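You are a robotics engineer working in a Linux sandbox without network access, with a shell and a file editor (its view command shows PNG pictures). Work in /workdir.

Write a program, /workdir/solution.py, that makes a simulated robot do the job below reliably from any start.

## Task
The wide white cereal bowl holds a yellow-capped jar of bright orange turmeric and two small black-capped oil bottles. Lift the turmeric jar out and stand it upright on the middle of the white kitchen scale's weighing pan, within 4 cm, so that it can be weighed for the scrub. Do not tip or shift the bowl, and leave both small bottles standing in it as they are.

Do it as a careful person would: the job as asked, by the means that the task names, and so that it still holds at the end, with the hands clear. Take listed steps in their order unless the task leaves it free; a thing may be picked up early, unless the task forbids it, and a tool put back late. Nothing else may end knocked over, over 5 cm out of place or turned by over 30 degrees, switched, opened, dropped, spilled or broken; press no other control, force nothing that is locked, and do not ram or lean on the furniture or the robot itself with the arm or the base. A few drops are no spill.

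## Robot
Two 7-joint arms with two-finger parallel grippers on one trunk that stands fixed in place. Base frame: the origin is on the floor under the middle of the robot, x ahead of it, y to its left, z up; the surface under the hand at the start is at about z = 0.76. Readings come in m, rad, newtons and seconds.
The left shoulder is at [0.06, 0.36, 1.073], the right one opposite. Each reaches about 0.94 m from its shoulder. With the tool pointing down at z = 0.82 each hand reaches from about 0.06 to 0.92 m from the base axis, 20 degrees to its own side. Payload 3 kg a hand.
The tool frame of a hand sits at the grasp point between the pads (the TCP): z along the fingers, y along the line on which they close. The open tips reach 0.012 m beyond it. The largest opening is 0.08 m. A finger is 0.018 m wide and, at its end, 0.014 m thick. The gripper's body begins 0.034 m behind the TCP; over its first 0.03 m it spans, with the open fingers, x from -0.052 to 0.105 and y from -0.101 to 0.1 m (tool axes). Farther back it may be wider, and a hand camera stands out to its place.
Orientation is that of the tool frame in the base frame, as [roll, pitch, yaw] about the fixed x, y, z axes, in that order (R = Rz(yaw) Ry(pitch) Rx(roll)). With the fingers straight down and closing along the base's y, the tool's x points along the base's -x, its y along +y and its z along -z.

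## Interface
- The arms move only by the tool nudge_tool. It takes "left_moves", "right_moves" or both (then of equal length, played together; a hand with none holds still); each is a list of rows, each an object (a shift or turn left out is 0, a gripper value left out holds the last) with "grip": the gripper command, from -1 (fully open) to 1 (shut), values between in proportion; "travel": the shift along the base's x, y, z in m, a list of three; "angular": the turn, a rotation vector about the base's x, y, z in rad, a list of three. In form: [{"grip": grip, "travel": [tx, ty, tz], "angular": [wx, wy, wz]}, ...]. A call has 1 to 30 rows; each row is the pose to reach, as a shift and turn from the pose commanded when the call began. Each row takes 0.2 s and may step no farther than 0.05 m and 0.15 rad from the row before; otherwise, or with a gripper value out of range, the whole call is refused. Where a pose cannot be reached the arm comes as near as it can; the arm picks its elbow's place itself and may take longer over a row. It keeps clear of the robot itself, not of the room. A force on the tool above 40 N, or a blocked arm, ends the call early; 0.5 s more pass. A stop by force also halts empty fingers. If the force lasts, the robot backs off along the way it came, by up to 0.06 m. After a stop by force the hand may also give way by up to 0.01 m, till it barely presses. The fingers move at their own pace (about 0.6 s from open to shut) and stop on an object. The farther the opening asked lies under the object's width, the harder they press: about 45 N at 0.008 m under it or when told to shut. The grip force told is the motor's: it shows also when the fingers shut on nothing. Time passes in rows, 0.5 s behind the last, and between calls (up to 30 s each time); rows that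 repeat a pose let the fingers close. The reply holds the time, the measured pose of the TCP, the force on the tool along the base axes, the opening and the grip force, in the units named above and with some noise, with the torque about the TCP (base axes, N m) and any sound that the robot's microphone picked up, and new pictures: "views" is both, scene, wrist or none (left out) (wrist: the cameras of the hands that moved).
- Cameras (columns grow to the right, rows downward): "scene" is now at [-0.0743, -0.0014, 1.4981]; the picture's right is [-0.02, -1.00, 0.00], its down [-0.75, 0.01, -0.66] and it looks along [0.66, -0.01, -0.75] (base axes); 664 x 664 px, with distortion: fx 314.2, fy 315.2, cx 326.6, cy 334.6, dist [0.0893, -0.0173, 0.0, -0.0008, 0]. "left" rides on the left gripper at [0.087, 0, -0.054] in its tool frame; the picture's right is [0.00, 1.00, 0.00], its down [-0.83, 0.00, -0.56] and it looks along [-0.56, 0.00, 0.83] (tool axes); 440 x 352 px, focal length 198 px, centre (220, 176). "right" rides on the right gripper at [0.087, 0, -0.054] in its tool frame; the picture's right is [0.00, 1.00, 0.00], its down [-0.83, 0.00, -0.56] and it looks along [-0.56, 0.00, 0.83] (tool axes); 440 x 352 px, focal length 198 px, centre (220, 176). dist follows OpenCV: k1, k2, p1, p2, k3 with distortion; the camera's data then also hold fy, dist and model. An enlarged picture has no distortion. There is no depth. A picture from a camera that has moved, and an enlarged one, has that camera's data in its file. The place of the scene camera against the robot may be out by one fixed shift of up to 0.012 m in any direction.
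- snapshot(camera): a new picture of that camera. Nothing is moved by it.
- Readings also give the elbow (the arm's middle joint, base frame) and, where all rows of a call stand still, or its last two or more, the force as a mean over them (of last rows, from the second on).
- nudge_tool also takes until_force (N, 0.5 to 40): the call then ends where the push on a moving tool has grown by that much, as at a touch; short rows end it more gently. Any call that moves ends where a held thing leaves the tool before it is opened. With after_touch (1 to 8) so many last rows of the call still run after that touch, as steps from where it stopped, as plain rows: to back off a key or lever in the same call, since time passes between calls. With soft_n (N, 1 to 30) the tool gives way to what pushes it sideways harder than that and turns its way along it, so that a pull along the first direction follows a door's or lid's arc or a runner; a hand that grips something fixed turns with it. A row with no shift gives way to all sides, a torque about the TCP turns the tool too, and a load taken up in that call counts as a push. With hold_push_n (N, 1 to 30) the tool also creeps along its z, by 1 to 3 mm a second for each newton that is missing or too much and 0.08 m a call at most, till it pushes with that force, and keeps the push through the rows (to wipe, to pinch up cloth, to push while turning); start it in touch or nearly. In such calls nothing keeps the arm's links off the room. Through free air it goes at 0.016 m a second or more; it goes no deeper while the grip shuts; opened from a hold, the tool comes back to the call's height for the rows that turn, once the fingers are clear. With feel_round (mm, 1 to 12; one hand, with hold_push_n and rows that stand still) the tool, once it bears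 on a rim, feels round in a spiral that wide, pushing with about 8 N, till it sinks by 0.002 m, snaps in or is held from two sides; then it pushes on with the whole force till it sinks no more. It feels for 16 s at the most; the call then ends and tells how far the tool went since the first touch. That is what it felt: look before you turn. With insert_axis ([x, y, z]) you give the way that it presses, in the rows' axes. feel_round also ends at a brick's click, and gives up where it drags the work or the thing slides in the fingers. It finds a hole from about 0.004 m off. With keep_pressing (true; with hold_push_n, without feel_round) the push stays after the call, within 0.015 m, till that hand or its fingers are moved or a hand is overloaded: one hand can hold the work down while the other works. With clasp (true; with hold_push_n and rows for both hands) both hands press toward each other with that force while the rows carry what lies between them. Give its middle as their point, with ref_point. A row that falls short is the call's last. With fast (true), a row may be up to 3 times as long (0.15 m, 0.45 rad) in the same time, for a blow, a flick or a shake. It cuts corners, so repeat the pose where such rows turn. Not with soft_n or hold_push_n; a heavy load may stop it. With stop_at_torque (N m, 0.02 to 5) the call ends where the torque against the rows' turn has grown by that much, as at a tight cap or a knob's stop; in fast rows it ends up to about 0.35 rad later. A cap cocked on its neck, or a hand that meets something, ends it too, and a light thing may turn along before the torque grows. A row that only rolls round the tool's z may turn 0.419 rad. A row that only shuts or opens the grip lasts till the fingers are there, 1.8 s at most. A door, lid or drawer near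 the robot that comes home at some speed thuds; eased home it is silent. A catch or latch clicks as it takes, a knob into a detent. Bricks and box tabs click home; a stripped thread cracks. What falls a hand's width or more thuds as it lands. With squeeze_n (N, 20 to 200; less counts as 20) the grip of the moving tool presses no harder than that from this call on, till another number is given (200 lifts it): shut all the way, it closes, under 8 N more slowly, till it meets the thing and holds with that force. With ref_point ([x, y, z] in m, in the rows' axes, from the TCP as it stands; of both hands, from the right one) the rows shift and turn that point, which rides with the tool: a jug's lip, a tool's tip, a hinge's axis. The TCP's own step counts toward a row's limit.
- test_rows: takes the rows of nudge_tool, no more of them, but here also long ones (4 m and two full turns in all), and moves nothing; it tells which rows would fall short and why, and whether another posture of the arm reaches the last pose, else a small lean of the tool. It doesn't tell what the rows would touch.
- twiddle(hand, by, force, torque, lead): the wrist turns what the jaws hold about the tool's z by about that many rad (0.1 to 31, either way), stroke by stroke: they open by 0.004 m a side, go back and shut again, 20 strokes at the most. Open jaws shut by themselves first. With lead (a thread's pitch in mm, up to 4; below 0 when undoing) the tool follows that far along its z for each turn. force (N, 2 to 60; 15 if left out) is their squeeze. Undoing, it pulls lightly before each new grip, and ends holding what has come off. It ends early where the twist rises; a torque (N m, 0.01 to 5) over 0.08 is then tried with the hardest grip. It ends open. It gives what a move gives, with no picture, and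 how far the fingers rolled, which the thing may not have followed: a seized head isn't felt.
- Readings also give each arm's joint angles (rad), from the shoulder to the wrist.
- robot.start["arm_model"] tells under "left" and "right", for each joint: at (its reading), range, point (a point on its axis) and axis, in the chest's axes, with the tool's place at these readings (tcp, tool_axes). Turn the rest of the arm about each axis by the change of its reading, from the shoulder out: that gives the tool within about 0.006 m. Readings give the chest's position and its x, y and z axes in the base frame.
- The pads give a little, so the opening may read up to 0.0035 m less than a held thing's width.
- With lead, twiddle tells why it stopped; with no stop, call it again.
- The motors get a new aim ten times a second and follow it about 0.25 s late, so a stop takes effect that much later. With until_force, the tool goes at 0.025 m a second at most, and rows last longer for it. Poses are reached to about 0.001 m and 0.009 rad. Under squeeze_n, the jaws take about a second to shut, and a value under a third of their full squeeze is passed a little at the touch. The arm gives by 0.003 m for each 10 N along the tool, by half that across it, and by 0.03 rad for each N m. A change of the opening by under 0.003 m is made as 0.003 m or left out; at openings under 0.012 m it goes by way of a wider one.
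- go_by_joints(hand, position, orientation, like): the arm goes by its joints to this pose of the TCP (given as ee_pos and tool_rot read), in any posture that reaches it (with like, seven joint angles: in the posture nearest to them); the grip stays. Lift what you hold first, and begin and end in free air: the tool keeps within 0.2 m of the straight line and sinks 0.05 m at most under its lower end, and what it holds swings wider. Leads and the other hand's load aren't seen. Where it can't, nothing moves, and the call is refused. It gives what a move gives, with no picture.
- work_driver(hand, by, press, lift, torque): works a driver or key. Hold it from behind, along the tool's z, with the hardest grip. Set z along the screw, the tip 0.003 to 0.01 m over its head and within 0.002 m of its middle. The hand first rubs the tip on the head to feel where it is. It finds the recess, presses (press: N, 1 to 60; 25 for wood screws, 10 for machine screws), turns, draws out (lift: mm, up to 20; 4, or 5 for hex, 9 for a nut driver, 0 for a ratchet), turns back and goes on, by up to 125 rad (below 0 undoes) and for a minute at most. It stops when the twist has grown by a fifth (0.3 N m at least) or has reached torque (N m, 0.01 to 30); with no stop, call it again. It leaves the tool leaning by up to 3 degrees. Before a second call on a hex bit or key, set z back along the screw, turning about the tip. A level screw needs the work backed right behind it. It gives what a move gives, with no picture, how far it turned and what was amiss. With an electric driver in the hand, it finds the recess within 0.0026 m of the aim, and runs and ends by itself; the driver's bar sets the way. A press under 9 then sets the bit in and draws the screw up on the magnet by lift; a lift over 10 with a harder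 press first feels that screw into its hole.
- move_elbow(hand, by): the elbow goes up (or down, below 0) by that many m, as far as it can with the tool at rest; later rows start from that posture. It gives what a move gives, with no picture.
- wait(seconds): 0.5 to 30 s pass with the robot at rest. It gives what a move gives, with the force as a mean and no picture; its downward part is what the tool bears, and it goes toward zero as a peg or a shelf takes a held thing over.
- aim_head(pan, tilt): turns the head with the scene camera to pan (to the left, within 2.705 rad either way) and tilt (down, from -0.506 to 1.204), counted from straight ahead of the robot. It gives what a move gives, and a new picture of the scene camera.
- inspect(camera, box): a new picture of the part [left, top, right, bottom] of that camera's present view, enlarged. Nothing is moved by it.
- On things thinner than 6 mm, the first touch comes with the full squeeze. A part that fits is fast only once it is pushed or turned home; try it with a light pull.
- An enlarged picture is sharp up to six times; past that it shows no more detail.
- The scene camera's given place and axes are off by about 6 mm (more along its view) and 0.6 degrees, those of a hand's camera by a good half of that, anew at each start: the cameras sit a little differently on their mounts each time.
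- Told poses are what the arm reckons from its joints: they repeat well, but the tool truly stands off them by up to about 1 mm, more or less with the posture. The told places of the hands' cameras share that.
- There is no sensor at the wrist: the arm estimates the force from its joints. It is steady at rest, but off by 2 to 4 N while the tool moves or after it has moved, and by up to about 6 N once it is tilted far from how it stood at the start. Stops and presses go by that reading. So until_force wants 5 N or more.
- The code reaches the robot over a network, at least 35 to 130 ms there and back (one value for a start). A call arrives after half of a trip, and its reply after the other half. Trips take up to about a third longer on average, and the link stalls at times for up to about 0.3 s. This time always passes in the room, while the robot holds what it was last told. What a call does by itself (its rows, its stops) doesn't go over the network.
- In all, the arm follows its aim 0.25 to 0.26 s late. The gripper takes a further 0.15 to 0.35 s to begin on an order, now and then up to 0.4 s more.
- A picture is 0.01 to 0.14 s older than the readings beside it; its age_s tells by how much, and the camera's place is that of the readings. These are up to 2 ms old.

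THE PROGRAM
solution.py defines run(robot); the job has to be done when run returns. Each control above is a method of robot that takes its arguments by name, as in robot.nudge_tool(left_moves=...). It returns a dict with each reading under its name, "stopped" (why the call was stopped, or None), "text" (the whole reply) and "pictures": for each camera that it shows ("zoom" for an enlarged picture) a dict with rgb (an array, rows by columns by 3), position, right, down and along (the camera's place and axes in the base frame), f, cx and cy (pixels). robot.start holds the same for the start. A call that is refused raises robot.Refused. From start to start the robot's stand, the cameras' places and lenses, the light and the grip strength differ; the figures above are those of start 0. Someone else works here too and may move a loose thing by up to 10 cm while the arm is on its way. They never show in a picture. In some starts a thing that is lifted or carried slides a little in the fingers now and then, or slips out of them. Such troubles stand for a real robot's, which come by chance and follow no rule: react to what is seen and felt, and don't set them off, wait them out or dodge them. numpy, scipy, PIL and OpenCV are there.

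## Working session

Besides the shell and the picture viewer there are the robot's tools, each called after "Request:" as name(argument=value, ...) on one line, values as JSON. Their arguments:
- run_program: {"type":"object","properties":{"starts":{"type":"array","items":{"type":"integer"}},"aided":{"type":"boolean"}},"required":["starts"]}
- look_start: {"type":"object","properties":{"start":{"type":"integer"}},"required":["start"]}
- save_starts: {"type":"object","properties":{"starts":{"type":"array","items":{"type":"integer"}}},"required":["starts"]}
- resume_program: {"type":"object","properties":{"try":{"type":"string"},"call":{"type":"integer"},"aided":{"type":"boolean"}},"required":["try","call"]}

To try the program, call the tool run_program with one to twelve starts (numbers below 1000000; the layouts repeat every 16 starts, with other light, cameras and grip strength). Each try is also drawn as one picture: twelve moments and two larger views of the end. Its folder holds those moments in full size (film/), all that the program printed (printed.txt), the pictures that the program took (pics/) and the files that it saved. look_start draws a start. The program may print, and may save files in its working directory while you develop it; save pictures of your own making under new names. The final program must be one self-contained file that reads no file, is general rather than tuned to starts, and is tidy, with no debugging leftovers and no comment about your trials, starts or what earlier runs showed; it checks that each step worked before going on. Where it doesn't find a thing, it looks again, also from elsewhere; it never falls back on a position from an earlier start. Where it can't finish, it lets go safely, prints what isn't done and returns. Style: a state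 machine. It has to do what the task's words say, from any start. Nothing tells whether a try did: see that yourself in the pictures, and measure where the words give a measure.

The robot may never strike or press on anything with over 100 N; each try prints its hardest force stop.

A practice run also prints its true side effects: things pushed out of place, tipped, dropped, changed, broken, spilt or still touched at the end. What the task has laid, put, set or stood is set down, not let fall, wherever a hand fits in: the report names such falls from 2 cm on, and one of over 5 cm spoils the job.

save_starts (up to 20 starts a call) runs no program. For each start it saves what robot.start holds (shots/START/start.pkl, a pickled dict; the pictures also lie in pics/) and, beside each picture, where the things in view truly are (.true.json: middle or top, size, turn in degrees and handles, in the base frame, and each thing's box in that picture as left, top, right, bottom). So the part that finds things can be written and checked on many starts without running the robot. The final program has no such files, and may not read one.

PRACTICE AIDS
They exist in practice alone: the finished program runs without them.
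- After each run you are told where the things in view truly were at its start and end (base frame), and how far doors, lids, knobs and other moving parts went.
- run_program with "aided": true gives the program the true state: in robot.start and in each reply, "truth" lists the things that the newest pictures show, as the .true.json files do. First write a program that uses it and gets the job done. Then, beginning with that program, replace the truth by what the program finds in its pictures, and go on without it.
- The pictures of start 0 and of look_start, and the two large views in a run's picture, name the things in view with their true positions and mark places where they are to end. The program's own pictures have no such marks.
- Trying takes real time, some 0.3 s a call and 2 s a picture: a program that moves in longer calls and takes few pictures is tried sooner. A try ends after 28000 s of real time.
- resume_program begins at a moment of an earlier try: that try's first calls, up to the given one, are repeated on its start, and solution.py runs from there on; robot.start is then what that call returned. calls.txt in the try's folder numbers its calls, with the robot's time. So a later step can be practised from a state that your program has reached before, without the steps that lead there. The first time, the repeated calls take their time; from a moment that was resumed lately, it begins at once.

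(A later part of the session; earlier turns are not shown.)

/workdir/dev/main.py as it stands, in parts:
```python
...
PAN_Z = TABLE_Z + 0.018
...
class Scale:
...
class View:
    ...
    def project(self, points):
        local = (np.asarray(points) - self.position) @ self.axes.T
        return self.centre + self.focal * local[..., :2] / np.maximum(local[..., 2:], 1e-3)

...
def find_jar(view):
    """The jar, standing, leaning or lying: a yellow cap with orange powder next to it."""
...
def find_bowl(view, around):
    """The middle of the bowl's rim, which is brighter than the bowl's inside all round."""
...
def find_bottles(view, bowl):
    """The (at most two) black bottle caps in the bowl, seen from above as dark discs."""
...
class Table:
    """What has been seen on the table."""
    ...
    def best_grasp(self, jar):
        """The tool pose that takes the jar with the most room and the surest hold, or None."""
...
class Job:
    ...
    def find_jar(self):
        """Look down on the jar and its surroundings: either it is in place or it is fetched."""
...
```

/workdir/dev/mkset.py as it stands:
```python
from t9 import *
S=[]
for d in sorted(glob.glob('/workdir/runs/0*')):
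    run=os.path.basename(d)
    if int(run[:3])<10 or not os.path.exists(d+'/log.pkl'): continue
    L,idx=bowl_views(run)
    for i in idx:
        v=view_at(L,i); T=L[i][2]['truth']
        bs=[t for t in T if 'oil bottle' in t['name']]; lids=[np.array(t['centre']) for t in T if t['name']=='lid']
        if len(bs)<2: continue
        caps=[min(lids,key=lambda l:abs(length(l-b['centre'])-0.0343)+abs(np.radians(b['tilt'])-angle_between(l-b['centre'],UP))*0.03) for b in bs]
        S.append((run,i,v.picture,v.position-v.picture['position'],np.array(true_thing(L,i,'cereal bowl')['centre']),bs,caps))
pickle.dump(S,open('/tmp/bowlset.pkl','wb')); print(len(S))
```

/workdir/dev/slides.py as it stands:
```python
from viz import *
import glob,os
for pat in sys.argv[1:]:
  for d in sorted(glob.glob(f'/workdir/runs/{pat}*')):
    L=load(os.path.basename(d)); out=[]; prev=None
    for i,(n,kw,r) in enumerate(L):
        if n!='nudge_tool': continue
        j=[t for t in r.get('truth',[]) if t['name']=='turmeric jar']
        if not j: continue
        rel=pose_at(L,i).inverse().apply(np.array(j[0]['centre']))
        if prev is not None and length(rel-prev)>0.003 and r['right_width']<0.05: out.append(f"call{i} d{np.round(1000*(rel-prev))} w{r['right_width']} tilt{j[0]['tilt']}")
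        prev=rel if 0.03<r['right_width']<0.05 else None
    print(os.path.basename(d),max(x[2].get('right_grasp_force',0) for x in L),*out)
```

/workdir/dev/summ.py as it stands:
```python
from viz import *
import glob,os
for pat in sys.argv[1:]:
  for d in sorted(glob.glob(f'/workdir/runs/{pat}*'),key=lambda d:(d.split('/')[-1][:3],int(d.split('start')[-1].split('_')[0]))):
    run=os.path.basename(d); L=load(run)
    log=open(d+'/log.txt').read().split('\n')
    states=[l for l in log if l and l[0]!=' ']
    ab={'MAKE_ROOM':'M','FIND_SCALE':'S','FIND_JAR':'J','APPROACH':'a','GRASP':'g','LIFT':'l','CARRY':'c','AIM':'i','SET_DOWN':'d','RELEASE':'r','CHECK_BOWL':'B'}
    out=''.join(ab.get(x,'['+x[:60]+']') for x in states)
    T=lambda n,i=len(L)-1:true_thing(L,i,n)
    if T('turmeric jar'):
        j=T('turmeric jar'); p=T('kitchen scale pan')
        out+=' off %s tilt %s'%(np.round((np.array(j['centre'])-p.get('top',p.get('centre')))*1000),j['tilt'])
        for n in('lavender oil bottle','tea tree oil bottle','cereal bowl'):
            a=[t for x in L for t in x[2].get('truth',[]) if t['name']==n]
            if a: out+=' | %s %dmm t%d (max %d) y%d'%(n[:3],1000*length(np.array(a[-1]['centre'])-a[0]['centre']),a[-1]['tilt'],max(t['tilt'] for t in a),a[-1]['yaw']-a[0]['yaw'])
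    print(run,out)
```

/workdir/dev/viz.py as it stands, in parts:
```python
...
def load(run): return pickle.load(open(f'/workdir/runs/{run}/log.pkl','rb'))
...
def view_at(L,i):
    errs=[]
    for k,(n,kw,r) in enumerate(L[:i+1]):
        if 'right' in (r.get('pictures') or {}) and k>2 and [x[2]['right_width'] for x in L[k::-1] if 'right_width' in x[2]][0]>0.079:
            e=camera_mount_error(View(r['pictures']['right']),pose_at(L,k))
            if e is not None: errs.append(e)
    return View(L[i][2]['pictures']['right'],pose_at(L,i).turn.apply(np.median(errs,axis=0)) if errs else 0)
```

Request:
run_program(starts=[1,57,58,59,60,61,62,63,64,65,66,67], aided=true)

```text
start 1: the program ran to its end; ended at 38 s after 25 calls; force stops 0; side effects: none; picture: runs/022_start1/film.png
truly, at the start (base frame, m): turmeric jar middle [0.48, 0.133, 0.82], turned -90.0 degrees; kitchen scale pan top [0.693, -0.125, 0.778], turned -90.0 degrees; cereal bowl middle [0.48, 0.15, 0.794], turned -90.0 degrees; lavender oil bottle middle [0.489, 0.168, 0.809], turned -87.0 degrees; tea tree oil bottle middle [0.458, 0.162, 0.812], turned -95.0 degrees; kitchen scale tare button middle [0.589, -0.18, 0.779], slid to -0.0 (shut 0.0, open 0.002); lid middle [0.481, 0.136, 0.864], turned -90.0 degrees; lid middle [0.489, 0.168, 0.843], turned -87.0 degrees; kitchen scale middle [0.675, -0.125, 0.769], turned -90.0 degrees; lid middle [0.458, 0.163, 0.846], turned -95.0 degrees; quilted glass jar middle [0.711, 0.401, 0.811], turned -90.0 degrees; mixing spatula middle [0.67, 0.175, 0.762], turned -12.0 degrees; large measuring spoon middle [0.715, 0.308, 0.769], turned 20.0 degrees; medium measuring spoon middle [0.709, 0.1, 0.766], turned 7.0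 degrees; honey bottle middle [0.716, 0.491, 0.788], turned -66.0 degrees; small measuring spoon middle [0.691, 0.051, 0.765], turned -2.0 degrees
truly, at the end (base frame, m): turmeric jar middle [0.694, -0.129, 0.828], turned -100.0 degrees; kitchen scale pan top [0.693, -0.125, 0.778], turned -90.0 degrees; cereal bowl middle [0.48, 0.15, 0.794], turned -90.0 degrees; lavender oil bottle middle [0.489, 0.167, 0.808], turned -86.0 degrees; tea tree oil bottle middle [0.46, 0.156, 0.809], turned -95.0 degrees; lid middle [0.46, 0.154, 0.843], turned -95.0 degrees; lid middle [0.489, 0.166, 0.843], turned -86.0 degrees; vanilla cap middle [0.66, 0.695, 0.858], turned -78.0 degrees; mixing spatula middle [0.67, 0.175, 0.762], turned -12.0 degrees; medium measuring spoon middle [0.709, 0.1, 0.766], turned 7.0 degrees; vanilla extract bottle middle [0.66, 0.695, 0.811], turned -78.0 degrees; small measuring spoon middle [0.691, 0.051, 0.765], turned -2.0 degrees; large measuring spoon middle [0.715, 0.308, 0.769], turned 20.0 degrees; quilted glass jar middle [0.711, 0.401, 0.811], turned -90.0 degrees; metal screw band middle [0.685, 0.598, 0.768], turned -60.0 degrees; honey bottle middle [0.716, 0.491, 0.788], turned -66.0 degrees
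truly, parts that move: kitchen scale tare button slides from 0 (shut) to 2 (open) mm: -0 at the start, -0 to -0 on the way, -0 at the end
Done: the turmeric jar stands on the middle of the scale's pan.

start 57: the program ran to its end; ended at 39 s after 25 calls; force stops 0; side effects: none; picture: runs/022_start57/film.png
truly, at the start (base frame, m): turmeric jar middle [0.53, 0.084, 0.82], turned -90.0 degrees; kitchen scale pan top [0.743, -0.175, 0.778], turned -90.0 degrees; cereal bowl middle [0.53, 0.1, 0.794], turned -90.0 degrees; lavender oil bottle middle [0.539, 0.119, 0.809], turned -87.0 degrees; tea tree oil bottle middle [0.508, 0.113, 0.812], turned -95.0 degrees; lid middle [0.508, 0.113, 0.846], turned -95.0 degrees; lid middle [0.531, 0.086, 0.864], turned -90.0 degrees; lid middle [0.539, 0.118, 0.843], turned -87.0 degrees; mixing spatula middle [0.72, 0.125, 0.762], turned -12.0 degrees; kitchen scale tare button middle [0.639, -0.23, 0.779], slid to -0.0 (shut 0.0, open 0.002); large measuring spoon middle [0.765, 0.258, 0.769], turned 20.0 degrees; quilted glass jar middle [0.761, 0.351, 0.811], turned -90.0 degrees; medium measuring spoon middle [0.759, 0.05, 0.766], turned 7.0 degrees; small measuring spoon middle [0.741, 0.001, 0.765], turned -2.0 degrees; kitchen scale middle [0.725, -0.175, 0.769], turned -90.0 degrees; honey bottle middle [0.766, 0.441, 0.788], turned -66.0 degrees
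truly, at the end (base frame, m): turmeric jar middle [0.744, -0.178, 0.828], turned -99.0 degrees; kitchen scale pan top [0.743, -0.175, 0.778], turned -90.0 degrees; cereal bowl middle [0.53, 0.1, 0.794], turned -90.0 degrees; lavender oil bottle middle [0.54, 0.117, 0.808], turned -86.0 degrees; tea tree oil bottle middle [0.511, 0.106, 0.808], turned -93.0 degrees; lid middle [0.51, 0.106, 0.843], turned -93.0 degrees; lid middle [0.539, 0.116, 0.843], turned -86.0 degrees; mixing spatula middle [0.72, 0.125, 0.762], turned -12.0 degrees; vanilla cap middle [0.71, 0.645, 0.858], turned -78.0 degrees; medium measuring spoon middle [0.759, 0.05, 0.766], turned 7.0 degrees; large measuring spoon middle [0.765, 0.258, 0.769], turned 20.0 degrees; small measuring spoon middle [0.741, 0.001, 0.765], turned -2.0 degrees; quilted glass jar middle [0.761, 0.351, 0.811], turned -90.0 degrees; vanilla extract bottle middle [0.71, 0.645, 0.811], turned -78.0 degrees
truly, parts that move: kitchen scale tare button slides from 0 (shut) to 2 (open) mm: -0 at the start, -0 to -0 on the way, -0 at the end; second window handle turns from 0 (shut) to 90 (open) degrees: 0 at the start, 0 to 0 on the way, 0 at the end
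Done: the turmeric jar stands on the middle of the scale's pan.

start 58: the program ran to its end; ended at 28 s after 18 calls; force stops 0; side effects: turmeric tipped; picture: runs/022_start58/film.png
truly, at the start (base frame, m): turmeric jar middle [0.48, 0.133, 0.82], turned -90.0 degrees; kitchen scale pan top [0.693, -0.125, 0.778], turned -90.0 degrees; cereal bowl middle [0.48, 0.15, 0.794], turned -90.0 degrees; lavender oil bottle middle [0.489, 0.168, 0.809], turned -87.0 degrees; tea tree oil bottle middle [0.458, 0.162, 0.812], turned -95.0 degrees; lid middle [0.481, 0.136, 0.864], turned -90.0 degrees; lid middle [0.489, 0.168, 0.843], turned -87.0 degrees; lid middle [0.458, 0.163, 0.846], turned -95.0 degrees; mixing spatula middle [0.67, 0.175, 0.762], turned -12.0 degrees; kitchen scale tare button middle [0.589, -0.18, 0.779], slid to -0.0 (shut 0.0, open 0.002); quilted glass jar middle [0.711, 0.401, 0.811], turned -90.0 degrees; large measuring spoon middle [0.715, 0.308, 0.769], turned 20.0 degrees; medium measuring spoon middle [0.709, 0.1, 0.766], turned 7.0 degrees; small measuring spoon middle [0.691, 0.051, 0.765], turned -2.0 degrees; kitchen scale middle [0.675, -0.125, 0.769], turned -90.0 degrees; honey bottle middle [0.716, 0.491, 0.788], turned -66.0 degrees
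truly, at the end (base frame, m): turmeric jar middle [0.456, 0.122, 0.816], turned -90.0 degrees; kitchen scale pan top [0.693, -0.125, 0.778], turned -90.0 degrees; cereal bowl middle [0.48, 0.15, 0.794], turned -90.0 degrees; lavender oil bottle middle [0.493, 0.165, 0.809], turned -85.0 degrees; tea tree oil bottle middle [0.458, 0.164, 0.809], turned -103.0 degrees; lid middle [0.426, 0.113, 0.848], turned -90.0 degrees; lid middle [0.454, 0.17, 0.843], turned -103.0 degrees; lid middle [0.493, 0.16, 0.843], turned -85.0 degrees; vanilla cap middle [0.66, 0.695, 0.858], turned -78.0 degrees; mixing spatula middle [0.67, 0.175, 0.762], turned -12.0 degrees; vanilla extract bottle middle [0.66, 0.695, 0.811], turned -78.0 degrees; metal screw band middle [0.685, 0.598, 0.768], turned -60.0 degrees; small measuring spoon middle [0.691, 0.051, 0.765], turned -2.0 degrees; honey bottle middle [0.716, 0.491, 0.788], turned -66.0 degrees; flat metal lid middle [0.685, 0.598, 0.761], turned -76.0 degrees; medium measuring spoon middle [0.709, 0.1, 0.766], turned 7.0 degrees
truly, parts that move: kitchen scale tare button slides from 0 (shut) to 2 (open) mm: -0 at the start, -0 to -0 on the way, -0 at the end; second window handle turns from 0 (shut) to 90 (open) degrees: 0 at the start, 0 to 0 on the way, 0 at the end
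Not done: the jar was not seen standing on the pan's middle: there is no room for the fingers round the jar

start 59: the program ran to its end; ended at 38 s after 25 calls; force stops 0; side effects: none; picture: runs/022_start59/film.png
truly, at the start (base frame, m): turmeric jar middle [0.53, 0.133, 0.82], turned -90.0 degrees; kitchen scale pan top [0.743, -0.125, 0.778], turned -90.0 degrees; cereal bowl middle [0.53, 0.15, 0.794], turned -90.0 degrees; lavender oil bottle middle [0.539, 0.168, 0.809], turned -87.0 degrees; tea tree oil bottle middle [0.508, 0.162, 0.812], turned -95.0 degrees; lid middle [0.531, 0.136, 0.864], turned -90.0 degrees; lid middle [0.539, 0.168, 0.843], turned -87.0 degrees; lid middle [0.508, 0.163, 0.846], turned -95.0 degrees; kitchen scale tare button middle [0.639, -0.18, 0.779], slid to -0.0 (shut 0.0, open 0.002); mixing spatula middle [0.72, 0.175, 0.762], turned -12.0 degrees; medium measuring spoon middle [0.759, 0.1, 0.766], turned 7.0 degrees; large measuring spoon middle [0.765, 0.308, 0.769], turned 20.0 degrees; kitchen scale middle [0.725, -0.125, 0.769], turned -90.0 degrees; small measuring spoon middle [0.741, 0.051, 0.765], turned -2.0 degrees; quilted glass jar middle [0.761, 0.401, 0.811], turned -90.0 degrees; honey bottle middle [0.766, 0.491, 0.788], turned -66.0 degrees
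truly, at the end (base frame, m): turmeric jar middle [0.743, -0.127, 0.828], turned -98.0 degrees; kitchen scale pan top [0.743, -0.125, 0.778], turned -90.0 degrees; cereal bowl middle [0.53, 0.15, 0.794], turned -90.0 degrees; lavender oil bottle middle [0.54, 0.167, 0.808], turned -85.0 degrees; tea tree oil bottle middle [0.511, 0.157, 0.808], turned -97.0 degrees; lid middle [0.51, 0.157, 0.843], turned -97.0 degrees; lid middle [0.54, 0.165, 0.843], turned -85.0 degrees; mixing spatula middle [0.72, 0.175, 0.762], turned -12.0 degrees; medium measuring spoon middle [0.759, 0.1, 0.766], turned 7.0 degrees; small measuring spoon middle [0.741, 0.051, 0.765], turned -2.0 degrees; large measuring spoon middle [0.765, 0.308, 0.769], turned 20.0 degrees; quilted glass jar middle [0.761, 0.401, 0.811], turned -90.0 degrees; vanilla extract bottle middle [0.71, 0.695, 0.811], turned -78.0 degrees
truly, parts that move: kitchen scale tare button slides from 0 (shut) to 2 (open) mm: -0 at the start, -0 to -0 on the way, -0 at the end
Done: the turmeric jar stands on the middle of the scale's pan.

start 60: the program ran to its end; ended at 39 s after 25 calls; force stops 0; side effects: none; picture: runs/022_start60/film.png
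truly, at the start (base frame, m): turmeric jar middle [0.53, 0.133, 0.82], turned -90.0 degrees; kitchen scale pan top [0.743, -0.125, 0.778], turned -90.0 degrees; cereal bowl middle [0.53, 0.15, 0.794], turned -90.0 degrees; lavender oil bottle middle [0.539, 0.168, 0.809], turned -87.0 degrees; tea tree oil bottle middle [0.508, 0.162, 0.812], turned -95.0 degrees; lid middle [0.531, 0.136, 0.864], turned -90.0 degrees; lid middle [0.539, 0.168, 0.843], turned -87.0 degrees; lid middle [0.508, 0.163, 0.846], turned -95.0 degrees; kitchen scale tare button middle [0.639, -0.18, 0.779], slid to -0.0 (shut 0.0, open 0.002); mixing spatula middle [0.72, 0.175, 0.762], turned -12.0 degrees; medium measuring spoon middle [0.759, 0.1, 0.766], turned 7.0 degrees; small measuring spoon middle [0.741, 0.051, 0.765], turned -2.0 degrees; large measuring spoon middle [0.765, 0.308, 0.769], turned 20.0 degrees; kitchen scale middle [0.725, -0.125, 0.769], turned -90.0 degrees; quilted glass jar middle [0.761, 0.401, 0.811], turned -90.0 degrees; honey bottle middle [0.766, 0.491, 0.788], turned -66.0 degrees
truly, at the end (base frame, m): turmeric jar middle [0.743, -0.126, 0.828], turned -99.0 degrees; kitchen scale pan top [0.743, -0.125, 0.778], turned -90.0 degrees; cereal bowl middle [0.53, 0.15, 0.794], turned -90.0 degrees; lavender oil bottle middle [0.541, 0.167, 0.809], turned -86.0 degrees; tea tree oil bottle middle [0.511, 0.156, 0.809], turned -101.0 degrees; lid middle [0.512, 0.153, 0.843], turned -101.0 degrees; lid middle [0.541, 0.165, 0.843], turned -86.0 degrees; mixing spatula middle [0.72, 0.175, 0.762], turned -12.0 degrees; medium measuring spoon middle [0.759, 0.1, 0.766], turned 7.0 degrees; large measuring spoon middle [0.765, 0.308, 0.769], turned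 20.0 degrees; quilted glass jar middle [0.761, 0.401, 0.811], turned -90.0 degrees; small measuring spoon middle [0.741, 0.051, 0.765], turned -2.0 degrees; vanilla extract bottle middle [0.71, 0.695, 0.811], turned -78.0 degrees
truly, parts that move: kitchen scale tare button slides from 0 (shut) to 2 (open) mm: -0 at the start, -0 to -0 on the way, -0 at the end
Done: the turmeric jar stands on the middle of the scale's pan.

start 61: the program ran to its end; ended at 57 s after 39 calls; force stops 0; side effects: none; picture: runs/022_start61/film.png
truly, at the start (base frame, m): turmeric jar middle [0.53, 0.133, 0.82], turned -90.0 degrees; kitchen scale pan top [0.743, -0.125, 0.778], turned -90.0 degrees; cereal bowl middle [0.53, 0.15, 0.794], turned -90.0 degrees; lavender oil bottle middle [0.539, 0.168, 0.809], turned -87.0 degrees; tea tree oil bottle middle [0.508, 0.162, 0.812], turned -95.0 degrees; lid middle [0.531, 0.136, 0.864], turned -90.0 degrees; lid middle [0.539, 0.168, 0.843], turned -87.0 degrees; lid middle [0.508, 0.163, 0.846], turned -95.0 degrees; kitchen scale tare button middle [0.639, -0.18, 0.779], slid to -0.0 (shut 0.0, open 0.002); mixing spatula middle [0.72, 0.175, 0.762], turned -12.0 degrees; large measuring spoon middle [0.765, 0.308, 0.769], turned 20.0 degrees; kitchen scale middle [0.725, -0.125, 0.769], turned -90.0 degrees; medium measuring spoon middle [0.759, 0.1, 0.766], turned 7.0 degrees; quilted glass jar middle [0.761, 0.401, 0.811], turned -90.0 degrees; small measuring spoon middle [0.741, 0.051, 0.765], turned -2.0 degrees; honey bottle middle [0.766, 0.491, 0.788], turned -66.0 degrees
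truly, at the end (base frame, m): turmeric jar middle [0.743, -0.126, 0.828], turned -100.0 degrees; kitchen scale pan top [0.743, -0.125, 0.778], turned -90.0 degrees; cereal bowl middle [0.53, 0.15, 0.794], turned -90.0 degrees; lavender oil bottle middle [0.54, 0.167, 0.809], turned -87.0 degrees; tea tree oil bottle middle [0.511, 0.156, 0.809], turned -98.0 degrees; lid middle [0.512, 0.153, 0.843], turned -98.0 degrees; lid middle [0.541, 0.165, 0.843], turned -87.0 degrees; mixing spatula middle [0.72, 0.175, 0.762], turned -12.0 degrees; vanilla cap middle [0.71, 0.695, 0.858], turned -78.0 degrees; medium measuring spoon middle [0.759, 0.1, 0.766], turned 7.0 degrees; large measuring spoon middle [0.765, 0.308, 0.769], turned 20.0 degrees; quilted glass jar middle [0.761, 0.401, 0.811], turned -90.0 degrees; small measuring spoon middle [0.741, 0.051, 0.765], turned -2.0 degrees; vanilla extract bottle middle [0.71, 0.695, 0.811], turned -78.0 degrees
truly, parts that move: kitchen scale tare button slides from 0 (shut) to 2 (open) mm: -0 at the start, -0 to -0 on the way, -0 at the end
Done: the turmeric jar stands on the middle of the scale's pan.

start 62: the program ran to its end; ended at 39 s after 28 calls; force stops 0; side effects: none; picture: runs/022_start62/film.png
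truly, at the start (base frame, m): turmeric jar middle [0.53, 0.133, 0.82], turned -90.0 degrees; kitchen scale pan top [0.743, -0.125, 0.778], turned -90.0 degrees; cereal bowl middle [0.53, 0.15, 0.794], turned -90.0 degrees; lavender oil bottle middle [0.539, 0.168, 0.809], turned -87.0 degrees; tea tree oil bottle middle [0.508, 0.162, 0.812], turned -95.0 degrees; lid middle [0.539, 0.168, 0.843], turned -87.0 degrees; lid middle [0.531, 0.136, 0.864], turned -90.0 degrees; lid middle [0.508, 0.163, 0.846], turned -95.0 degrees; kitchen scale tare button middle [0.639, -0.18, 0.779], slid to -0.0 (shut 0.0, open 0.002); quilted glass jar middle [0.761, 0.401, 0.811], turned -90.0 degrees; large measuring spoon middle [0.765, 0.308, 0.769], turned 20.0 degrees; mixing spatula middle [0.72, 0.175, 0.762], turned -12.0 degrees; kitchen scale middle [0.725, -0.125, 0.769], turned -90.0 degrees; honey bottle middle [0.766, 0.491, 0.788], turned -66.0 degrees; medium measuring spoon middle [0.759, 0.1, 0.766], turned 7.0 degrees; small measuring spoon middle [0.741, 0.051, 0.765], turned -2.0 degrees
truly, at the end (base frame, m): turmeric jar middle [0.744, -0.127, 0.828], turned -98.0 degrees; kitchen scale pan top [0.743, -0.125, 0.778], turned -90.0 degrees; cereal bowl middle [0.53, 0.15, 0.794], turned -90.0 degrees; lavender oil bottle middle [0.54, 0.167, 0.808], turned -86.0 degrees; tea tree oil bottle middle [0.511, 0.156, 0.808], turned -95.0 degrees; lid middle [0.51, 0.156, 0.843], turned -95.0 degrees; lid middle [0.54, 0.165, 0.843], turned -86.0 degrees; mixing spatula middle [0.72, 0.175, 0.762], turned -12.0 degrees; vanilla cap middle [0.71, 0.695, 0.858], turned -78.0 degrees; medium measuring spoon middle [0.759, 0.1, 0.766], turned 7.0 degrees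; small measuring spoon middle [0.741, 0.051, 0.765], turned -2.0 degrees; large measuring spoon middle [0.765, 0.308, 0.769], turned 20.0 degrees; quilted glass jar middle [0.761, 0.401, 0.811], turned -90.0 degrees; vanilla extract bottle middle [0.71, 0.695, 0.811], turned -78.0 degrees
truly, parts that move: kitchen scale tare button slides from 0 (shut) to 2 (open) mm: -0 at the start, -0 to -0 on the way, -0 at the end
Done: the turmeric jar stands on the middle of the scale's pan.

start 63: the program ran to its end; ended at 39 s after 25 calls; force stops 0; side effects: none; picture: runs/022_start63/film.png
truly, at the start (base frame, m): turmeric jar middle [0.53, 0.133, 0.82], turned -90.0 degrees; kitchen scale pan top [0.743, -0.125, 0.778], turned -90.0 degrees; cereal bowl middle [0.53, 0.15, 0.794], turned -90.0 degrees; lavender oil bottle middle [0.539, 0.168, 0.809], turned -87.0 degrees; tea tree oil bottle middle [0.508, 0.162, 0.812], turned -95.0 degrees; lid middle [0.531, 0.136, 0.864], turned -90.0 degrees; lid middle [0.508, 0.163, 0.846], turned -95.0 degrees; lid middle [0.539, 0.168, 0.843], turned -87.0 degrees; kitchen scale tare button middle [0.639, -0.18, 0.779], slid to -0.0 (shut 0.0, open 0.002); kitchen scale middle [0.725, -0.125, 0.769], turned -90.0 degrees; mixing spatula middle [0.72, 0.175, 0.762], turned -12.0 degrees; quilted glass jar middle [0.761, 0.401, 0.811], turned -90.0 degrees; large measuring spoon middle [0.765, 0.308, 0.769], turned 20.0 degrees; medium measuring spoon middle [0.759, 0.1, 0.766], turned 7.0 degrees; small measuring spoon middle [0.741, 0.051, 0.765], turned -2.0 degrees
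truly, at the end (base frame, m): turmeric jar middle [0.742, -0.127, 0.828], turned -101.0 degrees; kitchen scale pan top [0.743, -0.125, 0.778], turned -90.0 degrees; cereal bowl middle [0.53, 0.15, 0.794], turned -90.0 degrees; lavender oil bottle middle [0.54, 0.167, 0.808], turned -86.0 degrees; tea tree oil bottle middle [0.51, 0.156, 0.809], turned -95.0 degrees; lid middle [0.511, 0.154, 0.843], turned -95.0 degrees; lid middle [0.539, 0.166, 0.843], turned -86.0 degrees; mixing spatula middle [0.72, 0.175, 0.762], turned -12.0 degrees; vanilla cap middle [0.71, 0.695, 0.858], turned -78.0 degrees; medium measuring spoon middle [0.759, 0.1, 0.766], turned 7.0 degrees; small measuring spoon middle [0.741, 0.051, 0.765], turned -2.0 degrees; large measuring spoon middle [0.765, 0.308, 0.769], turned 20.0 degrees; quilted glass jar middle [0.761, 0.401, 0.811], turned -90.0 degrees; vanilla extract bottle middle [0.71, 0.695, 0.811], turned -78.0 degrees
truly, parts that move: kitchen scale tare button slides from 0 (shut) to 2 (open) mm: -0 at the start, -0 to -0 on the way, -0 at the end
Done: the turmeric jar stands on the middle of the scale's pan.

start 64: the program ran to its end; ended at 42 s after 28 calls; force stops 0; side effects: none; picture: runs/022_start64/film.png
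truly, at the start (base frame, m): turmeric jar middle [0.53, 0.083, 0.82], turned -90.0 degrees; kitchen scale pan top [0.743, -0.175, 0.778], turned -90.0 degrees; cereal bowl middle [0.53, 0.1, 0.794], turned -90.0 degrees; lavender oil bottle middle [0.539, 0.118, 0.809], turned -87.0 degrees; tea tree oil bottle middle [0.508, 0.112, 0.812], turned -95.0 degrees; lid middle [0.539, 0.118, 0.843], turned -87.0 degrees; quilted glass jar middle [0.761, 0.351, 0.811], turned -90.0 degrees; lid middle [0.531, 0.086, 0.864], turned -90.0 degrees; lid middle [0.508, 0.113, 0.846], turned -95.0 degrees; large measuring spoon middle [0.765, 0.258, 0.769], turned 20.0 degrees; honey bottle middle [0.766, 0.441, 0.788], turned -66.0 degrees; mixing spatula middle [0.72, 0.125, 0.762], turned -12.0 degrees; kitchen scale tare button middle [0.639, -0.23, 0.779], slid to -0.0 (shut 0.0, open 0.002); medium measuring spoon middle [0.759, 0.05, 0.766], turned 7.0 degrees; honey cap middle [0.843, 0.475, 0.788], turned -66.0 degrees; honey flip lid middle [0.855, 0.48, 0.789], turned to 0.0 degrees (shut 0.0, open 165.0)
truly, at the end (base frame, m): turmeric jar middle [0.744, -0.182, 0.828], turned -98.0 degrees; kitchen scale pan top [0.743, -0.175, 0.778], turned -90.0 degrees; cereal bowl middle [0.53, 0.1, 0.794], turned -90.0 degrees; lavender oil bottle middle [0.54, 0.117, 0.808], turned -86.0 degrees; tea tree oil bottle middle [0.51, 0.105, 0.808], turned -96.0 degrees; lid middle [0.51, 0.104, 0.843], turned -96.0 degrees; lid middle [0.539, 0.116, 0.843], turned -86.0 degrees; mixing spatula middle [0.72, 0.125, 0.762], turned -12.0 degrees; vanilla cap middle [0.71, 0.645, 0.858], turned -78.0 degrees; medium measuring spoon middle [0.759, 0.05, 0.766], turned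 7.0 degrees; large measuring spoon middle [0.765, 0.258, 0.769], turned 20.0 degrees; quilted glass jar middle [0.761, 0.351, 0.811], turned -90.0 degrees; small measuring spoon middle [0.741, 0.001, 0.765], turned -2.0 degrees; vanilla extract bottle middle [0.71, 0.645, 0.811], turned -78.0 degrees
truly, parts that move: kitchen scale tare button slides from 0 (shut) to 2 (open) mm: -0 at the start, -0 to -0 on the way, -0 at the end; honey flip lid turns from 0 (shut) to 165 (open) degrees: 0 at the start, 0 to 0 on the way, 0 at the end
Done: the turmeric jar stands on the middle of the scale's pan.

start 65: the program ran to its end; ended at 38 s after 25 calls; force stops 0; side effects: none; picture: runs/022_start65/film.png
truly, at the start (base frame, m): turmeric jar middle [0.48, 0.133, 0.82], turned -90.0 degrees; kitchen scale pan top [0.693, -0.125, 0.778], turned -90.0 degrees; cereal bowl middle [0.48, 0.15, 0.794], turned -90.0 degrees; lavender oil bottle middle [0.489, 0.168, 0.809], turned -87.0 degrees; tea tree oil bottle middle [0.458, 0.162, 0.812], turned -95.0 degrees; lid middle [0.489, 0.168, 0.843], turned -87.0 degrees; lid middle [0.481, 0.136, 0.864], turned -90.0 degrees; lid middle [0.458, 0.163, 0.846], turned -95.0 degrees; kitchen scale tare button middle [0.589, -0.18, 0.779], slid to -0.0 (shut 0.0, open 0.002); mixing spatula middle [0.67, 0.175, 0.762], turned -12.0 degrees; kitchen scale middle [0.675, -0.125, 0.769], turned -90.0 degrees; quilted glass jar middle [0.711, 0.401, 0.811], turned -90.0 degrees; large measuring spoon middle [0.715, 0.308, 0.769], turned 20.0 degrees; medium measuring spoon middle [0.709, 0.1, 0.766], turned 7.0 degrees; honey bottle middle [0.716, 0.491, 0.788], turned -66.0 degrees; small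 measuring spoon middle [0.691, 0.051, 0.765], turned -2.0 degrees
truly, at the end (base frame, m): turmeric jar middle [0.693, -0.128, 0.828], turned -96.0 degrees; kitchen scale pan top [0.693, -0.125, 0.778], turned -90.0 degrees; cereal bowl middle [0.48, 0.15, 0.794], turned -90.0 degrees; lavender oil bottle middle [0.49, 0.167, 0.808], turned -86.0 degrees; tea tree oil bottle middle [0.461, 0.156, 0.808], turned -94.0 degrees; lid middle [0.461, 0.156, 0.842], turned -94.0 degrees; lid middle [0.49, 0.166, 0.843], turned -86.0 degrees; vanilla cap middle [0.66, 0.695, 0.858], turned -78.0 degrees; mixing spatula middle [0.67, 0.175, 0.762], turned -12.0 degrees; medium measuring spoon middle [0.709, 0.1, 0.766], turned 7.0 degrees; vanilla extract bottle middle [0.66, 0.695, 0.811], turned -78.0 degrees; small measuring spoon middle [0.691, 0.051, 0.765], turned -2.0 degrees; large measuring spoon middle [0.715, 0.308, 0.769], turned 20.0 degrees; quilted glass jar middle [0.711, 0.401, 0.811], turned -90.0 degrees; metal screw band middle [0.685, 0.598, 0.768], turned -60.0 degrees; honey bottle middle [0.716, 0.491, 0.788], turned -66.0 degrees
truly, parts that move: kitchen scale tare button slides from 0 (shut) to 2 (open) mm: -0 at the start, -0 to -0 on the way, -0 at the end
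Done: the turmeric jar stands on the middle of the scale's pan.

start 66: the program ran to its end; ended at 60 s after 42 calls; force stops 0; side effects: none; picture: runs/022_start66/film.png
truly, at the start (base frame, m): turmeric jar middle [0.53, 0.133, 0.82], turned -90.0 degrees; kitchen scale pan top [0.743, -0.125, 0.778], turned -90.0 degrees; cereal bowl middle [0.53, 0.15, 0.794], turned -90.0 degrees; lavender oil bottle middle [0.539, 0.168, 0.809], turned -87.0 degrees; tea tree oil bottle middle [0.508, 0.162, 0.812], turned -95.0 degrees; lid middle [0.531, 0.136, 0.864], turned -90.0 degrees; lid middle [0.508, 0.163, 0.846], turned -95.0 degrees; lid middle [0.539, 0.168, 0.843], turned -87.0 degrees; mixing spatula middle [0.72, 0.175, 0.762], turned -12.0 degrees; kitchen scale tare button middle [0.639, -0.18, 0.779], slid to -0.0 (shut 0.0, open 0.002); medium measuring spoon middle [0.759, 0.1, 0.766], turned 7.0 degrees; small measuring spoon middle [0.741, 0.051, 0.765], turned -2.0 degrees; large measuring spoon middle [0.765, 0.308, 0.769], turned 20.0 degrees; quilted glass jar middle [0.761, 0.401, 0.811], turned -90.0 degrees; kitchen scale middle [0.725, -0.125, 0.769], turned -90.0 degrees; honey bottle middle [0.766, 0.491, 0.788], turned -66.0 degrees
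truly, at the end (base frame, m): turmeric jar middle [0.744, -0.126, 0.828], turned -102.0 degrees; kitchen scale pan top [0.743, -0.125, 0.778], turned -90.0 degrees; cereal bowl middle [0.53, 0.15, 0.794], turned -90.0 degrees; lavender oil bottle middle [0.541, 0.167, 0.808], turned -85.0 degrees; tea tree oil bottle middle [0.511, 0.156, 0.808], turned -100.0 degrees; lid middle [0.51, 0.156, 0.843], turned -100.0 degrees; lid middle [0.541, 0.167, 0.842], turned -85.0 degrees; mixing spatula middle [0.72, 0.175, 0.762], turned -12.0 degrees; medium measuring spoon middle [0.759, 0.1, 0.766], turned 7.0 degrees; small measuring spoon middle [0.741, 0.051, 0.765], turned -2.0 degrees; large measuring spoon middle [0.765, 0.308, 0.769], turned 20.0 degrees; quilted glass jar middle [0.761, 0.401, 0.811], turned -90.0 degrees; vanilla extract bottle middle [0.71, 0.695, 0.811], turned -78.0 degrees
truly, parts that move: kitchen scale tare button slides from 0 (shut) to 2 (open) mm: -0 at the start, -0 to -0 on the way, -0 at the end
Done: the turmeric jar stands on the middle of the scale's pan.

start 67: the program ran to its end; ended at 62 s after 42 calls; force stops 0; side effects: none; picture: runs/022_start67/film.png
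truly, at the start (base frame, m): turmeric jar middle [0.53, 0.083, 0.82], turned -90.0 degrees; kitchen scale pan top [0.743, -0.175, 0.778], turned -90.0 degrees; cereal bowl middle [0.53, 0.1, 0.794], turned -90.0 degrees; lavender oil bottle middle [0.539, 0.118, 0.809], turned -87.0 degrees; tea tree oil bottle middle [0.508, 0.112, 0.812], turned -95.0 degrees; lid middle [0.539, 0.118, 0.843], turned -87.0 degrees; lid middle [0.531, 0.086, 0.864], turned -90.0 degrees; lid middle [0.508, 0.113, 0.846], turned -95.0 degrees; quilted glass jar middle [0.761, 0.351, 0.811], turned -90.0 degrees; large measuring spoon middle [0.765, 0.258, 0.769], turned 20.0 degrees; kitchen scale tare button middle [0.639, -0.23, 0.779], slid to -0.0 (shut 0.0, open 0.002); mixing spatula middle [0.72, 0.125, 0.762], turned -12.0 degrees; honey bottle middle [0.766, 0.441, 0.788], turned -66.0 degrees; medium measuring spoon middle [0.759, 0.05, 0.766], turned 7.0 degrees; kitchen scale middle [0.725, -0.175, 0.769], turned -90.0 degrees; small measuring spoon middle [0.741, 0.001, 0.765], turned -2.0 degrees
truly, at the end (base frame, m): turmeric jar middle [0.744, -0.18, 0.828], turned -104.0 degrees; kitchen scale pan top [0.743, -0.175, 0.778], turned -90.0 degrees; cereal bowl middle [0.53, 0.1, 0.794], turned -90.0 degrees; lavender oil bottle middle [0.54, 0.117, 0.808], turned -85.0 degrees; tea tree oil bottle middle [0.511, 0.106, 0.808], turned -98.0 degrees; lid middle [0.51, 0.106, 0.843], turned -98.0 degrees; lid middle [0.54, 0.117, 0.843], turned -85.0 degrees; mixing spatula middle [0.72, 0.125, 0.762], turned -12.0 degrees; vanilla cap middle [0.71, 0.645, 0.858], turned -78.0 degrees; medium measuring spoon middle [0.759, 0.05, 0.766], turned 7.0 degrees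; large measuring spoon middle [0.765, 0.258, 0.769], turned 20.0 degrees; small measuring spoon middle [0.741, 0.001, 0.765], turned -2.0 degrees; quilted glass jar middle [0.761, 0.351, 0.811], turned -90.0 degrees; vanilla extract bottle middle [0.71, 0.645, 0.811], turned -78.0 degrees
truly, parts that move: kitchen scale tare button slides from 0 (shut) to 2 (open) mm: -0 at the start, -0 to -0 on the way, -0 at the end
Done: the turmeric jar stands on the middle of the scale's pan.
```

```bash
cd /workdir/dev && python summ.py 022 && python slides.py 022
```

```text
022_start1 MSJaglcidrJB[END []] off [ 1. -4. 50.] tilt 0 | lav 1mm t2 (max 3) y1 | tea 7mm t3 (max 3) y0 | cer 0mm t0 (max 0) y0
022_start57 MSJaglcidrJB[END []] off [ 1. -3. 50.] tilt 0 | lav 2mm t2 (max 3) y1 | tea 8mm t0 (max 4) y2 | cer 0mm t0 (max 0) y0
022_start58 MSJaglJJa[END ["the jar was not seen standing on the pan's middle: the] off [-237.  247.   38.] tilt 44 | lav 5mm t7 (max 7) y2 | tea 3mm t11 (max 12) y-8 | cer 0mm t0 (max 0) y0
022_start59 MSJaglcidrJB[END []] off [ 0. -2. 50.] tilt 0 | lav 1mm t2 (max 3) y2 | tea 7mm t1 (max 3) y-2 | cer 0mm t0 (max 0) y0
022_start60 MSJaglcidrJB[END []] off [ 0. -1. 50.] tilt 0 | lav 2mm t3 (max 3) y1 | tea 7mm t5 (max 5) y-6 | cer 0mm t0 (max 0) y0
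022_start61 MSJaglrJaglcidrJB[END []] off [ 0. -1. 50.] tilt 0 | lav 1mm t3 (max 3) y0 | tea 7mm t5 (max 5) y-3 | cer 0mm t0 (max 0) y0
022_start62 MSJJaglcidrJB[END []] off [ 1. -2. 50.] tilt 0 | lav 1mm t3 (max 3) y1 | tea 7mm t1 (max 3) y0 | cer 0mm t0 (max 0) y0
022_start63 MSJaglcidrJB[END []] off [-1. -2. 50.] tilt 0 | lav 1mm t2 (max 3) y1 | tea 7mm t3 (max 3) y0 | cer 0mm t0 (max 0) y0
022_start64 MSJJaglcidrJB[END []] off [ 1. -7. 50.] tilt 0 | lav 1mm t2 (max 3) y1 | tea 8mm t2 (max 2) y-1 | cer 0mm t0 (max 0) y0
022_start65 MSJaglcidrJB[END []] off [ 0. -3. 50.] tilt 0 | lav 1mm t2 (max 3) y1 | tea 7mm t0 (max 3) y1 | cer 0mm t0 (max 0) y0
022_start66 MSJaglrJaaglcidrJB[END []] off [ 1. -1. 50.] tilt 0 | lav 2mm t0 (max 5) y2 | tea 7mm t0 (max 11) y-5 | cer 0mm t0 (max 0) y0
022_start67 MSJaglrJaaglcidrJB[END []] off [ 1. -5. 50.] tilt 0 | lav 1mm t1 (max 4) y2 | tea 7mm t1 (max 9) y-3 | cer 0mm t0 (max 0) y0
022_start1 29.0
022_start57 40.4
022_start58 34.1 call11 d[-3. -2. 24.] w0.0426 tilt5
022_start59 22.5
022_start60 44.3
022_start61 26.4 call11 d[-4.  0. 24.] w0.0388 tilt2
022_start62 24.0
022_start63 35.3 call13 d[ 0. -1.  5.] w0.0413 tilt3
022_start64 30.5
022_start65 28.6
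022_start66 40.1 call11 d[-6. -1. 19.] w0.037 tilt9
022_start67 33.2 call11 d[-5.  0. 19.] w0.0374 tilt9
```

```bash
cd /workdir/dev && cut -c1-260 ../runs/022_start58/log.txt | sed -n '/^GRASP/,$p'; cat > snaps.py <<'EOF'
from viz import *
L=load(sys.argv[1]); idx=[int(a) for a in sys.argv[2:]]
ims=[]
for i in idx:
    im=np.asarray(L[i][2]['pictures']['right']['rgb'],np.uint8)[...,::-1].copy(); cv2.putText(im,str(i),(3,14),0,0.5,(255,0,0),1); ims.append(im)
while len(ims)%3: ims.append(0*im)
cv2.imwrite('m.png',np.vstack([np.hstack(ims[k:k+3]) for k in range(0,len(ims),3)]))
EOF
python snaps.py 022_start58 9 15 17; python -c "
from viz import *
print(load('022_start58')[11][2]['text'][-500:])"
```

```text
GRASP
   8 16.0 [0.4805, 0.1345, 0.8412] 0.066 0.0  
   9 snapshot right 
   10 17.9 [0.4806, 0.1345, 0.8414] 0.0424 34.1  
    held [-0.003 -0.    -0.021] [-0.057 -0.01  -0.998] pan [ 0.692 -0.125  0.778]
LIFT
   11 19.4 [0.481, 0.1323, 0.8646] 0.0426 0.2  
      true jar [0.482 0.135 0.819] tilt 5 rel [ 0.001  0.003 -0.046]
      MOVED tea tree oil bottle [ 0.001  0.001 -0.001] yaw -96.0 tilt 4
   12 20.6 [0.4815, 0.1316, 0.9037] 0.0387 33.6  
      true jar [0.481 0.134 0.858] tilt 6 rel [-0.001  0.002 -0.046]
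      MOVED lavender oil bottle [ 0.002 -0.002 -0.001] yaw -83.0 tilt 1
      MOVED tea tree oil bottle [ 0.001 -0.004 -0.003] yaw -101.0 tilt 2
    held [-0.003 -0.    -0.021] [-0.057 -0.01  -0.998] pan [ 0.692 -0.125  0.778]
FIND_JAR
   13 22.4 [0.4807, 0.1321, 0.9033] 0.08 0.1  
      true jar [0.456 0.122 0.816] tilt 44 rel [-0.025 -0.01  -0.087]
      MOVED lavender oil bottle [ 0.002 -0.002  0.001] yaw -85.0 tilt 7
      MOVED tea tree oil bottle [-0.002  0.005  0.001] yaw -103.0 tilt 12
   14 24.8 [0.4416, 0.1918, 0.9856] 0.08 0.1  
   15 snapshot right 
    jar [0.427 0.114 0.845] [-0.652 -0.191  0.734] bowl [0.481 0.147 0.828] [0.458 0.162 0.854] [0.489 0.164 0.854]
FIND_JAR
   16 26.4 [0.3844, 0.1695, 0.9851] 0.08 0.0  
   17 snapshot right 
    jar [0.428 0.112 0.845] [-0.648 -0.189  0.738] bowl [0.48  0.146 0.828] [0.431 0.143 0.854] [0.454 0.166 0.854]
APPROACH
   18 28.0 [0.384, 0.1697, 1.0601] 0.08 0.0  
END ["the jar was not seen standing on the pan's middle: there is no room for the fingers round the jar"]
81]
right_ee_pos: [0.481, 0.1323, 0.8646]
right_tool_rot: [3.138, 0.004, -1.464]
right_contact_force: [1.6, 1.4, -2.4]
right_moment: [-0.31, 0.02, -0.01]
right_width: 0.0426
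right_grasp_force: 0.2
right_joint angles: [0.475, 0.609, 0.424, 1.822, -0.333, 0.78, -0.607]
right_elbow: [0.2599, -0.2188, 1.289]
right joints allow a turn about the tool's z of: [3.316, -3.316]
chest position: [0.0, -0.0, 1.073]
chest axes: [[1.0, 0.0, 0.0], [0.0, 1.0, 0.0], [0.0, 0.0, 1.0]]
head pan, tilt: [0.009, 0.901]
```

View /workdir/dev/m.png

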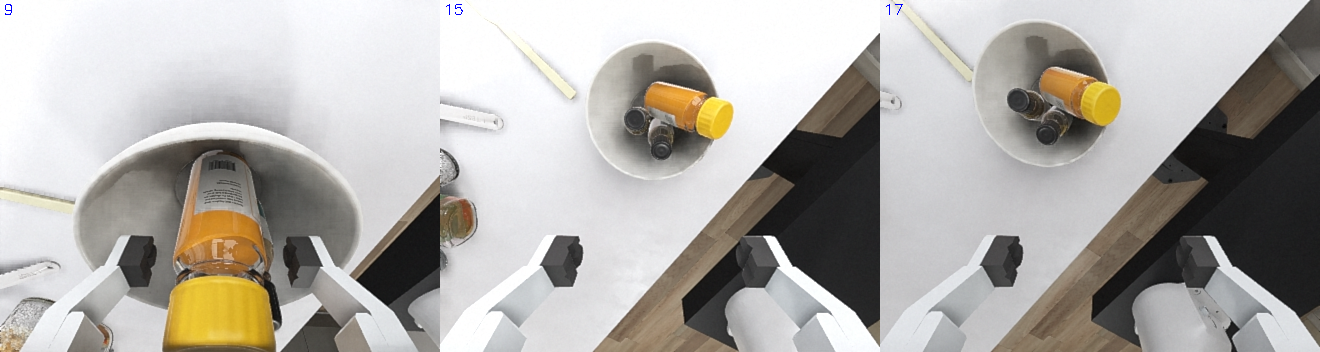

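```bash
cd /workdir/dev && cat > /tmp/a.py <<'EOF'
import sys; sys.path.insert(0,'/workdir/dev')
from viz import *
L=load('022_start58')
for i in (15,17):
    v=view_at(L,i); j=find_jar(v); b=find_bowl(v,j.cap); bs=find_bottles(v,b); print(v.position,b,bs,[v.project(x) for x in bs])
    print([ (t['name'],t['centre']) for t in L[i][2]['truth'] if t['name']=='lid'])
    T=Table(Scale(np.array([0.693,-0.125,PAN_Z]),0),b,bs); print(T.best_grasp(j))
    T.bottles=[np.array([0.493,0.159,0.854]),np.array([0.453,0.172,0.854])]; print(T.best_grasp(j))
    T.bottles=[]; print(T.best_grasp(j))
EOF
python /tmp/a.py
```

```text
[0.48  0.136 1.057] [0.481 0.148 0.828] [array([0.456, 0.169, 0.854]), array([0.443, 0.148, 0.854])] [array([220.622, 148.368]), array([242.81, 138.67])]
[('lid', [0.454, 0.17, 0.843]), ('lid', [0.493, 0.16, 0.843]), ('lid', [0.426, 0.113, 0.848])]
Pose(place=array([0.429, 0.114, 0.842]), turn=Rotation.from_matrix(array([[ 0.927,  0.326, -0.187],
                            [ 0.31 , -0.944, -0.109],
                            [-0.212,  0.043, -0.976]])))
Pose(place=array([0.429, 0.114, 0.842]), turn=Rotation.from_matrix(array([[ 0.927,  0.326, -0.187],
                            [ 0.31 , -0.944, -0.109],
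                            [-0.212,  0.043, -0.976]])))
Pose(place=array([0.429, 0.114, 0.842]), turn=Rotation.from_matrix(array([[ 0.927,  0.326, -0.187],
                            [ 0.31 , -0.944, -0.109],
                            [-0.212,  0.043, -0.976]])))
[0.425 0.115 1.057] [0.48  0.147 0.828] [array([0.454, 0.167, 0.854]), array([0.431, 0.144, 0.854])] [array([167.52 , 132.776]), array([199.207, 128.313])]
[('lid', [0.426, 0.113, 0.848]), ('lid', [0.454, 0.17, 0.843]), ('lid', [0.493, 0.16, 0.843])]
None
Pose(place=array([0.43 , 0.113, 0.843]), turn=Rotation.from_matrix(array([[-0.664, -0.373,  0.648],
                            [-0.334,  0.923,  0.189],
                            [-0.669, -0.091, -0.738]])))
Pose(place=array([0.43 , 0.113, 0.843]), turn=Rotation.from_matrix(array([[-0.664, -0.373,  0.648],
                            [-0.334,  0.923,  0.189],
                            [-0.669, -0.091, -0.738]])))
```

```bash
cd /workdir/dev && sed -i 's/np.array(b\[0\]\[.centre.\]))<0.05/np.array(b[0]["centre"]))<0.075/' t9.py && python mkset.py && python t10.py | grep -v "^ \|^\[\[" | sed 's/, dtype=float32//g; s/array//g' | awk '$4>7 || NF==3' ; cat > /tmp/a.py <<'EOF'
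import sys; sys.path.insert(0,'/workdir/dev')
from viz import *
ims=[]
for run,i in (('022_start58',15),('022_start58',17),('019_start52',19)):
    L=load(run)
    v=view_at(L,i); j=find_jar(v); b=find_bowl(v,j.cap)
    p=v.project(b); ims.append(cv2.resize(cv2.getRectSubPix(np.asarray(v.picture['rgb'],np.uint8)[...,::-1].copy(),(110,110),tuple(p)),None,fx=4,fy=4,interpolation=cv2.INTER_CUBIC))
cv2.imwrite('/workdir/dev/m.png',np.hstack(ims))
EOF
python /tmp/a.py
```

```text
235
019_start49 21 no bowl
019_start51 85 78 33.3 [([1.31, 0.4 , 2.1 ]), ([0.8 , 0.26, 1.33]), ([0.89, 0.21, 1.32])]
019_start52 19 18 15.1 [([1.35, 0.38, 2.12]), ([1.14, 0.33, 1.81]), ([0.85, 0.21, 1.27])]
022_start58 15 7 38.0 [([1.3 , 0.27, 1.84]), ([1.14, 0.35, 1.83]), ([1.2, 0.3, 1.8])]
022_start58 17 7 37.6 [([1.35, 0.34, 2.04]), ([1.25, 0.38, 2.01]), ([1.09, 0.39, 1.87])]
0 6 322
6 15 78
15 30 4
30 99 64
```

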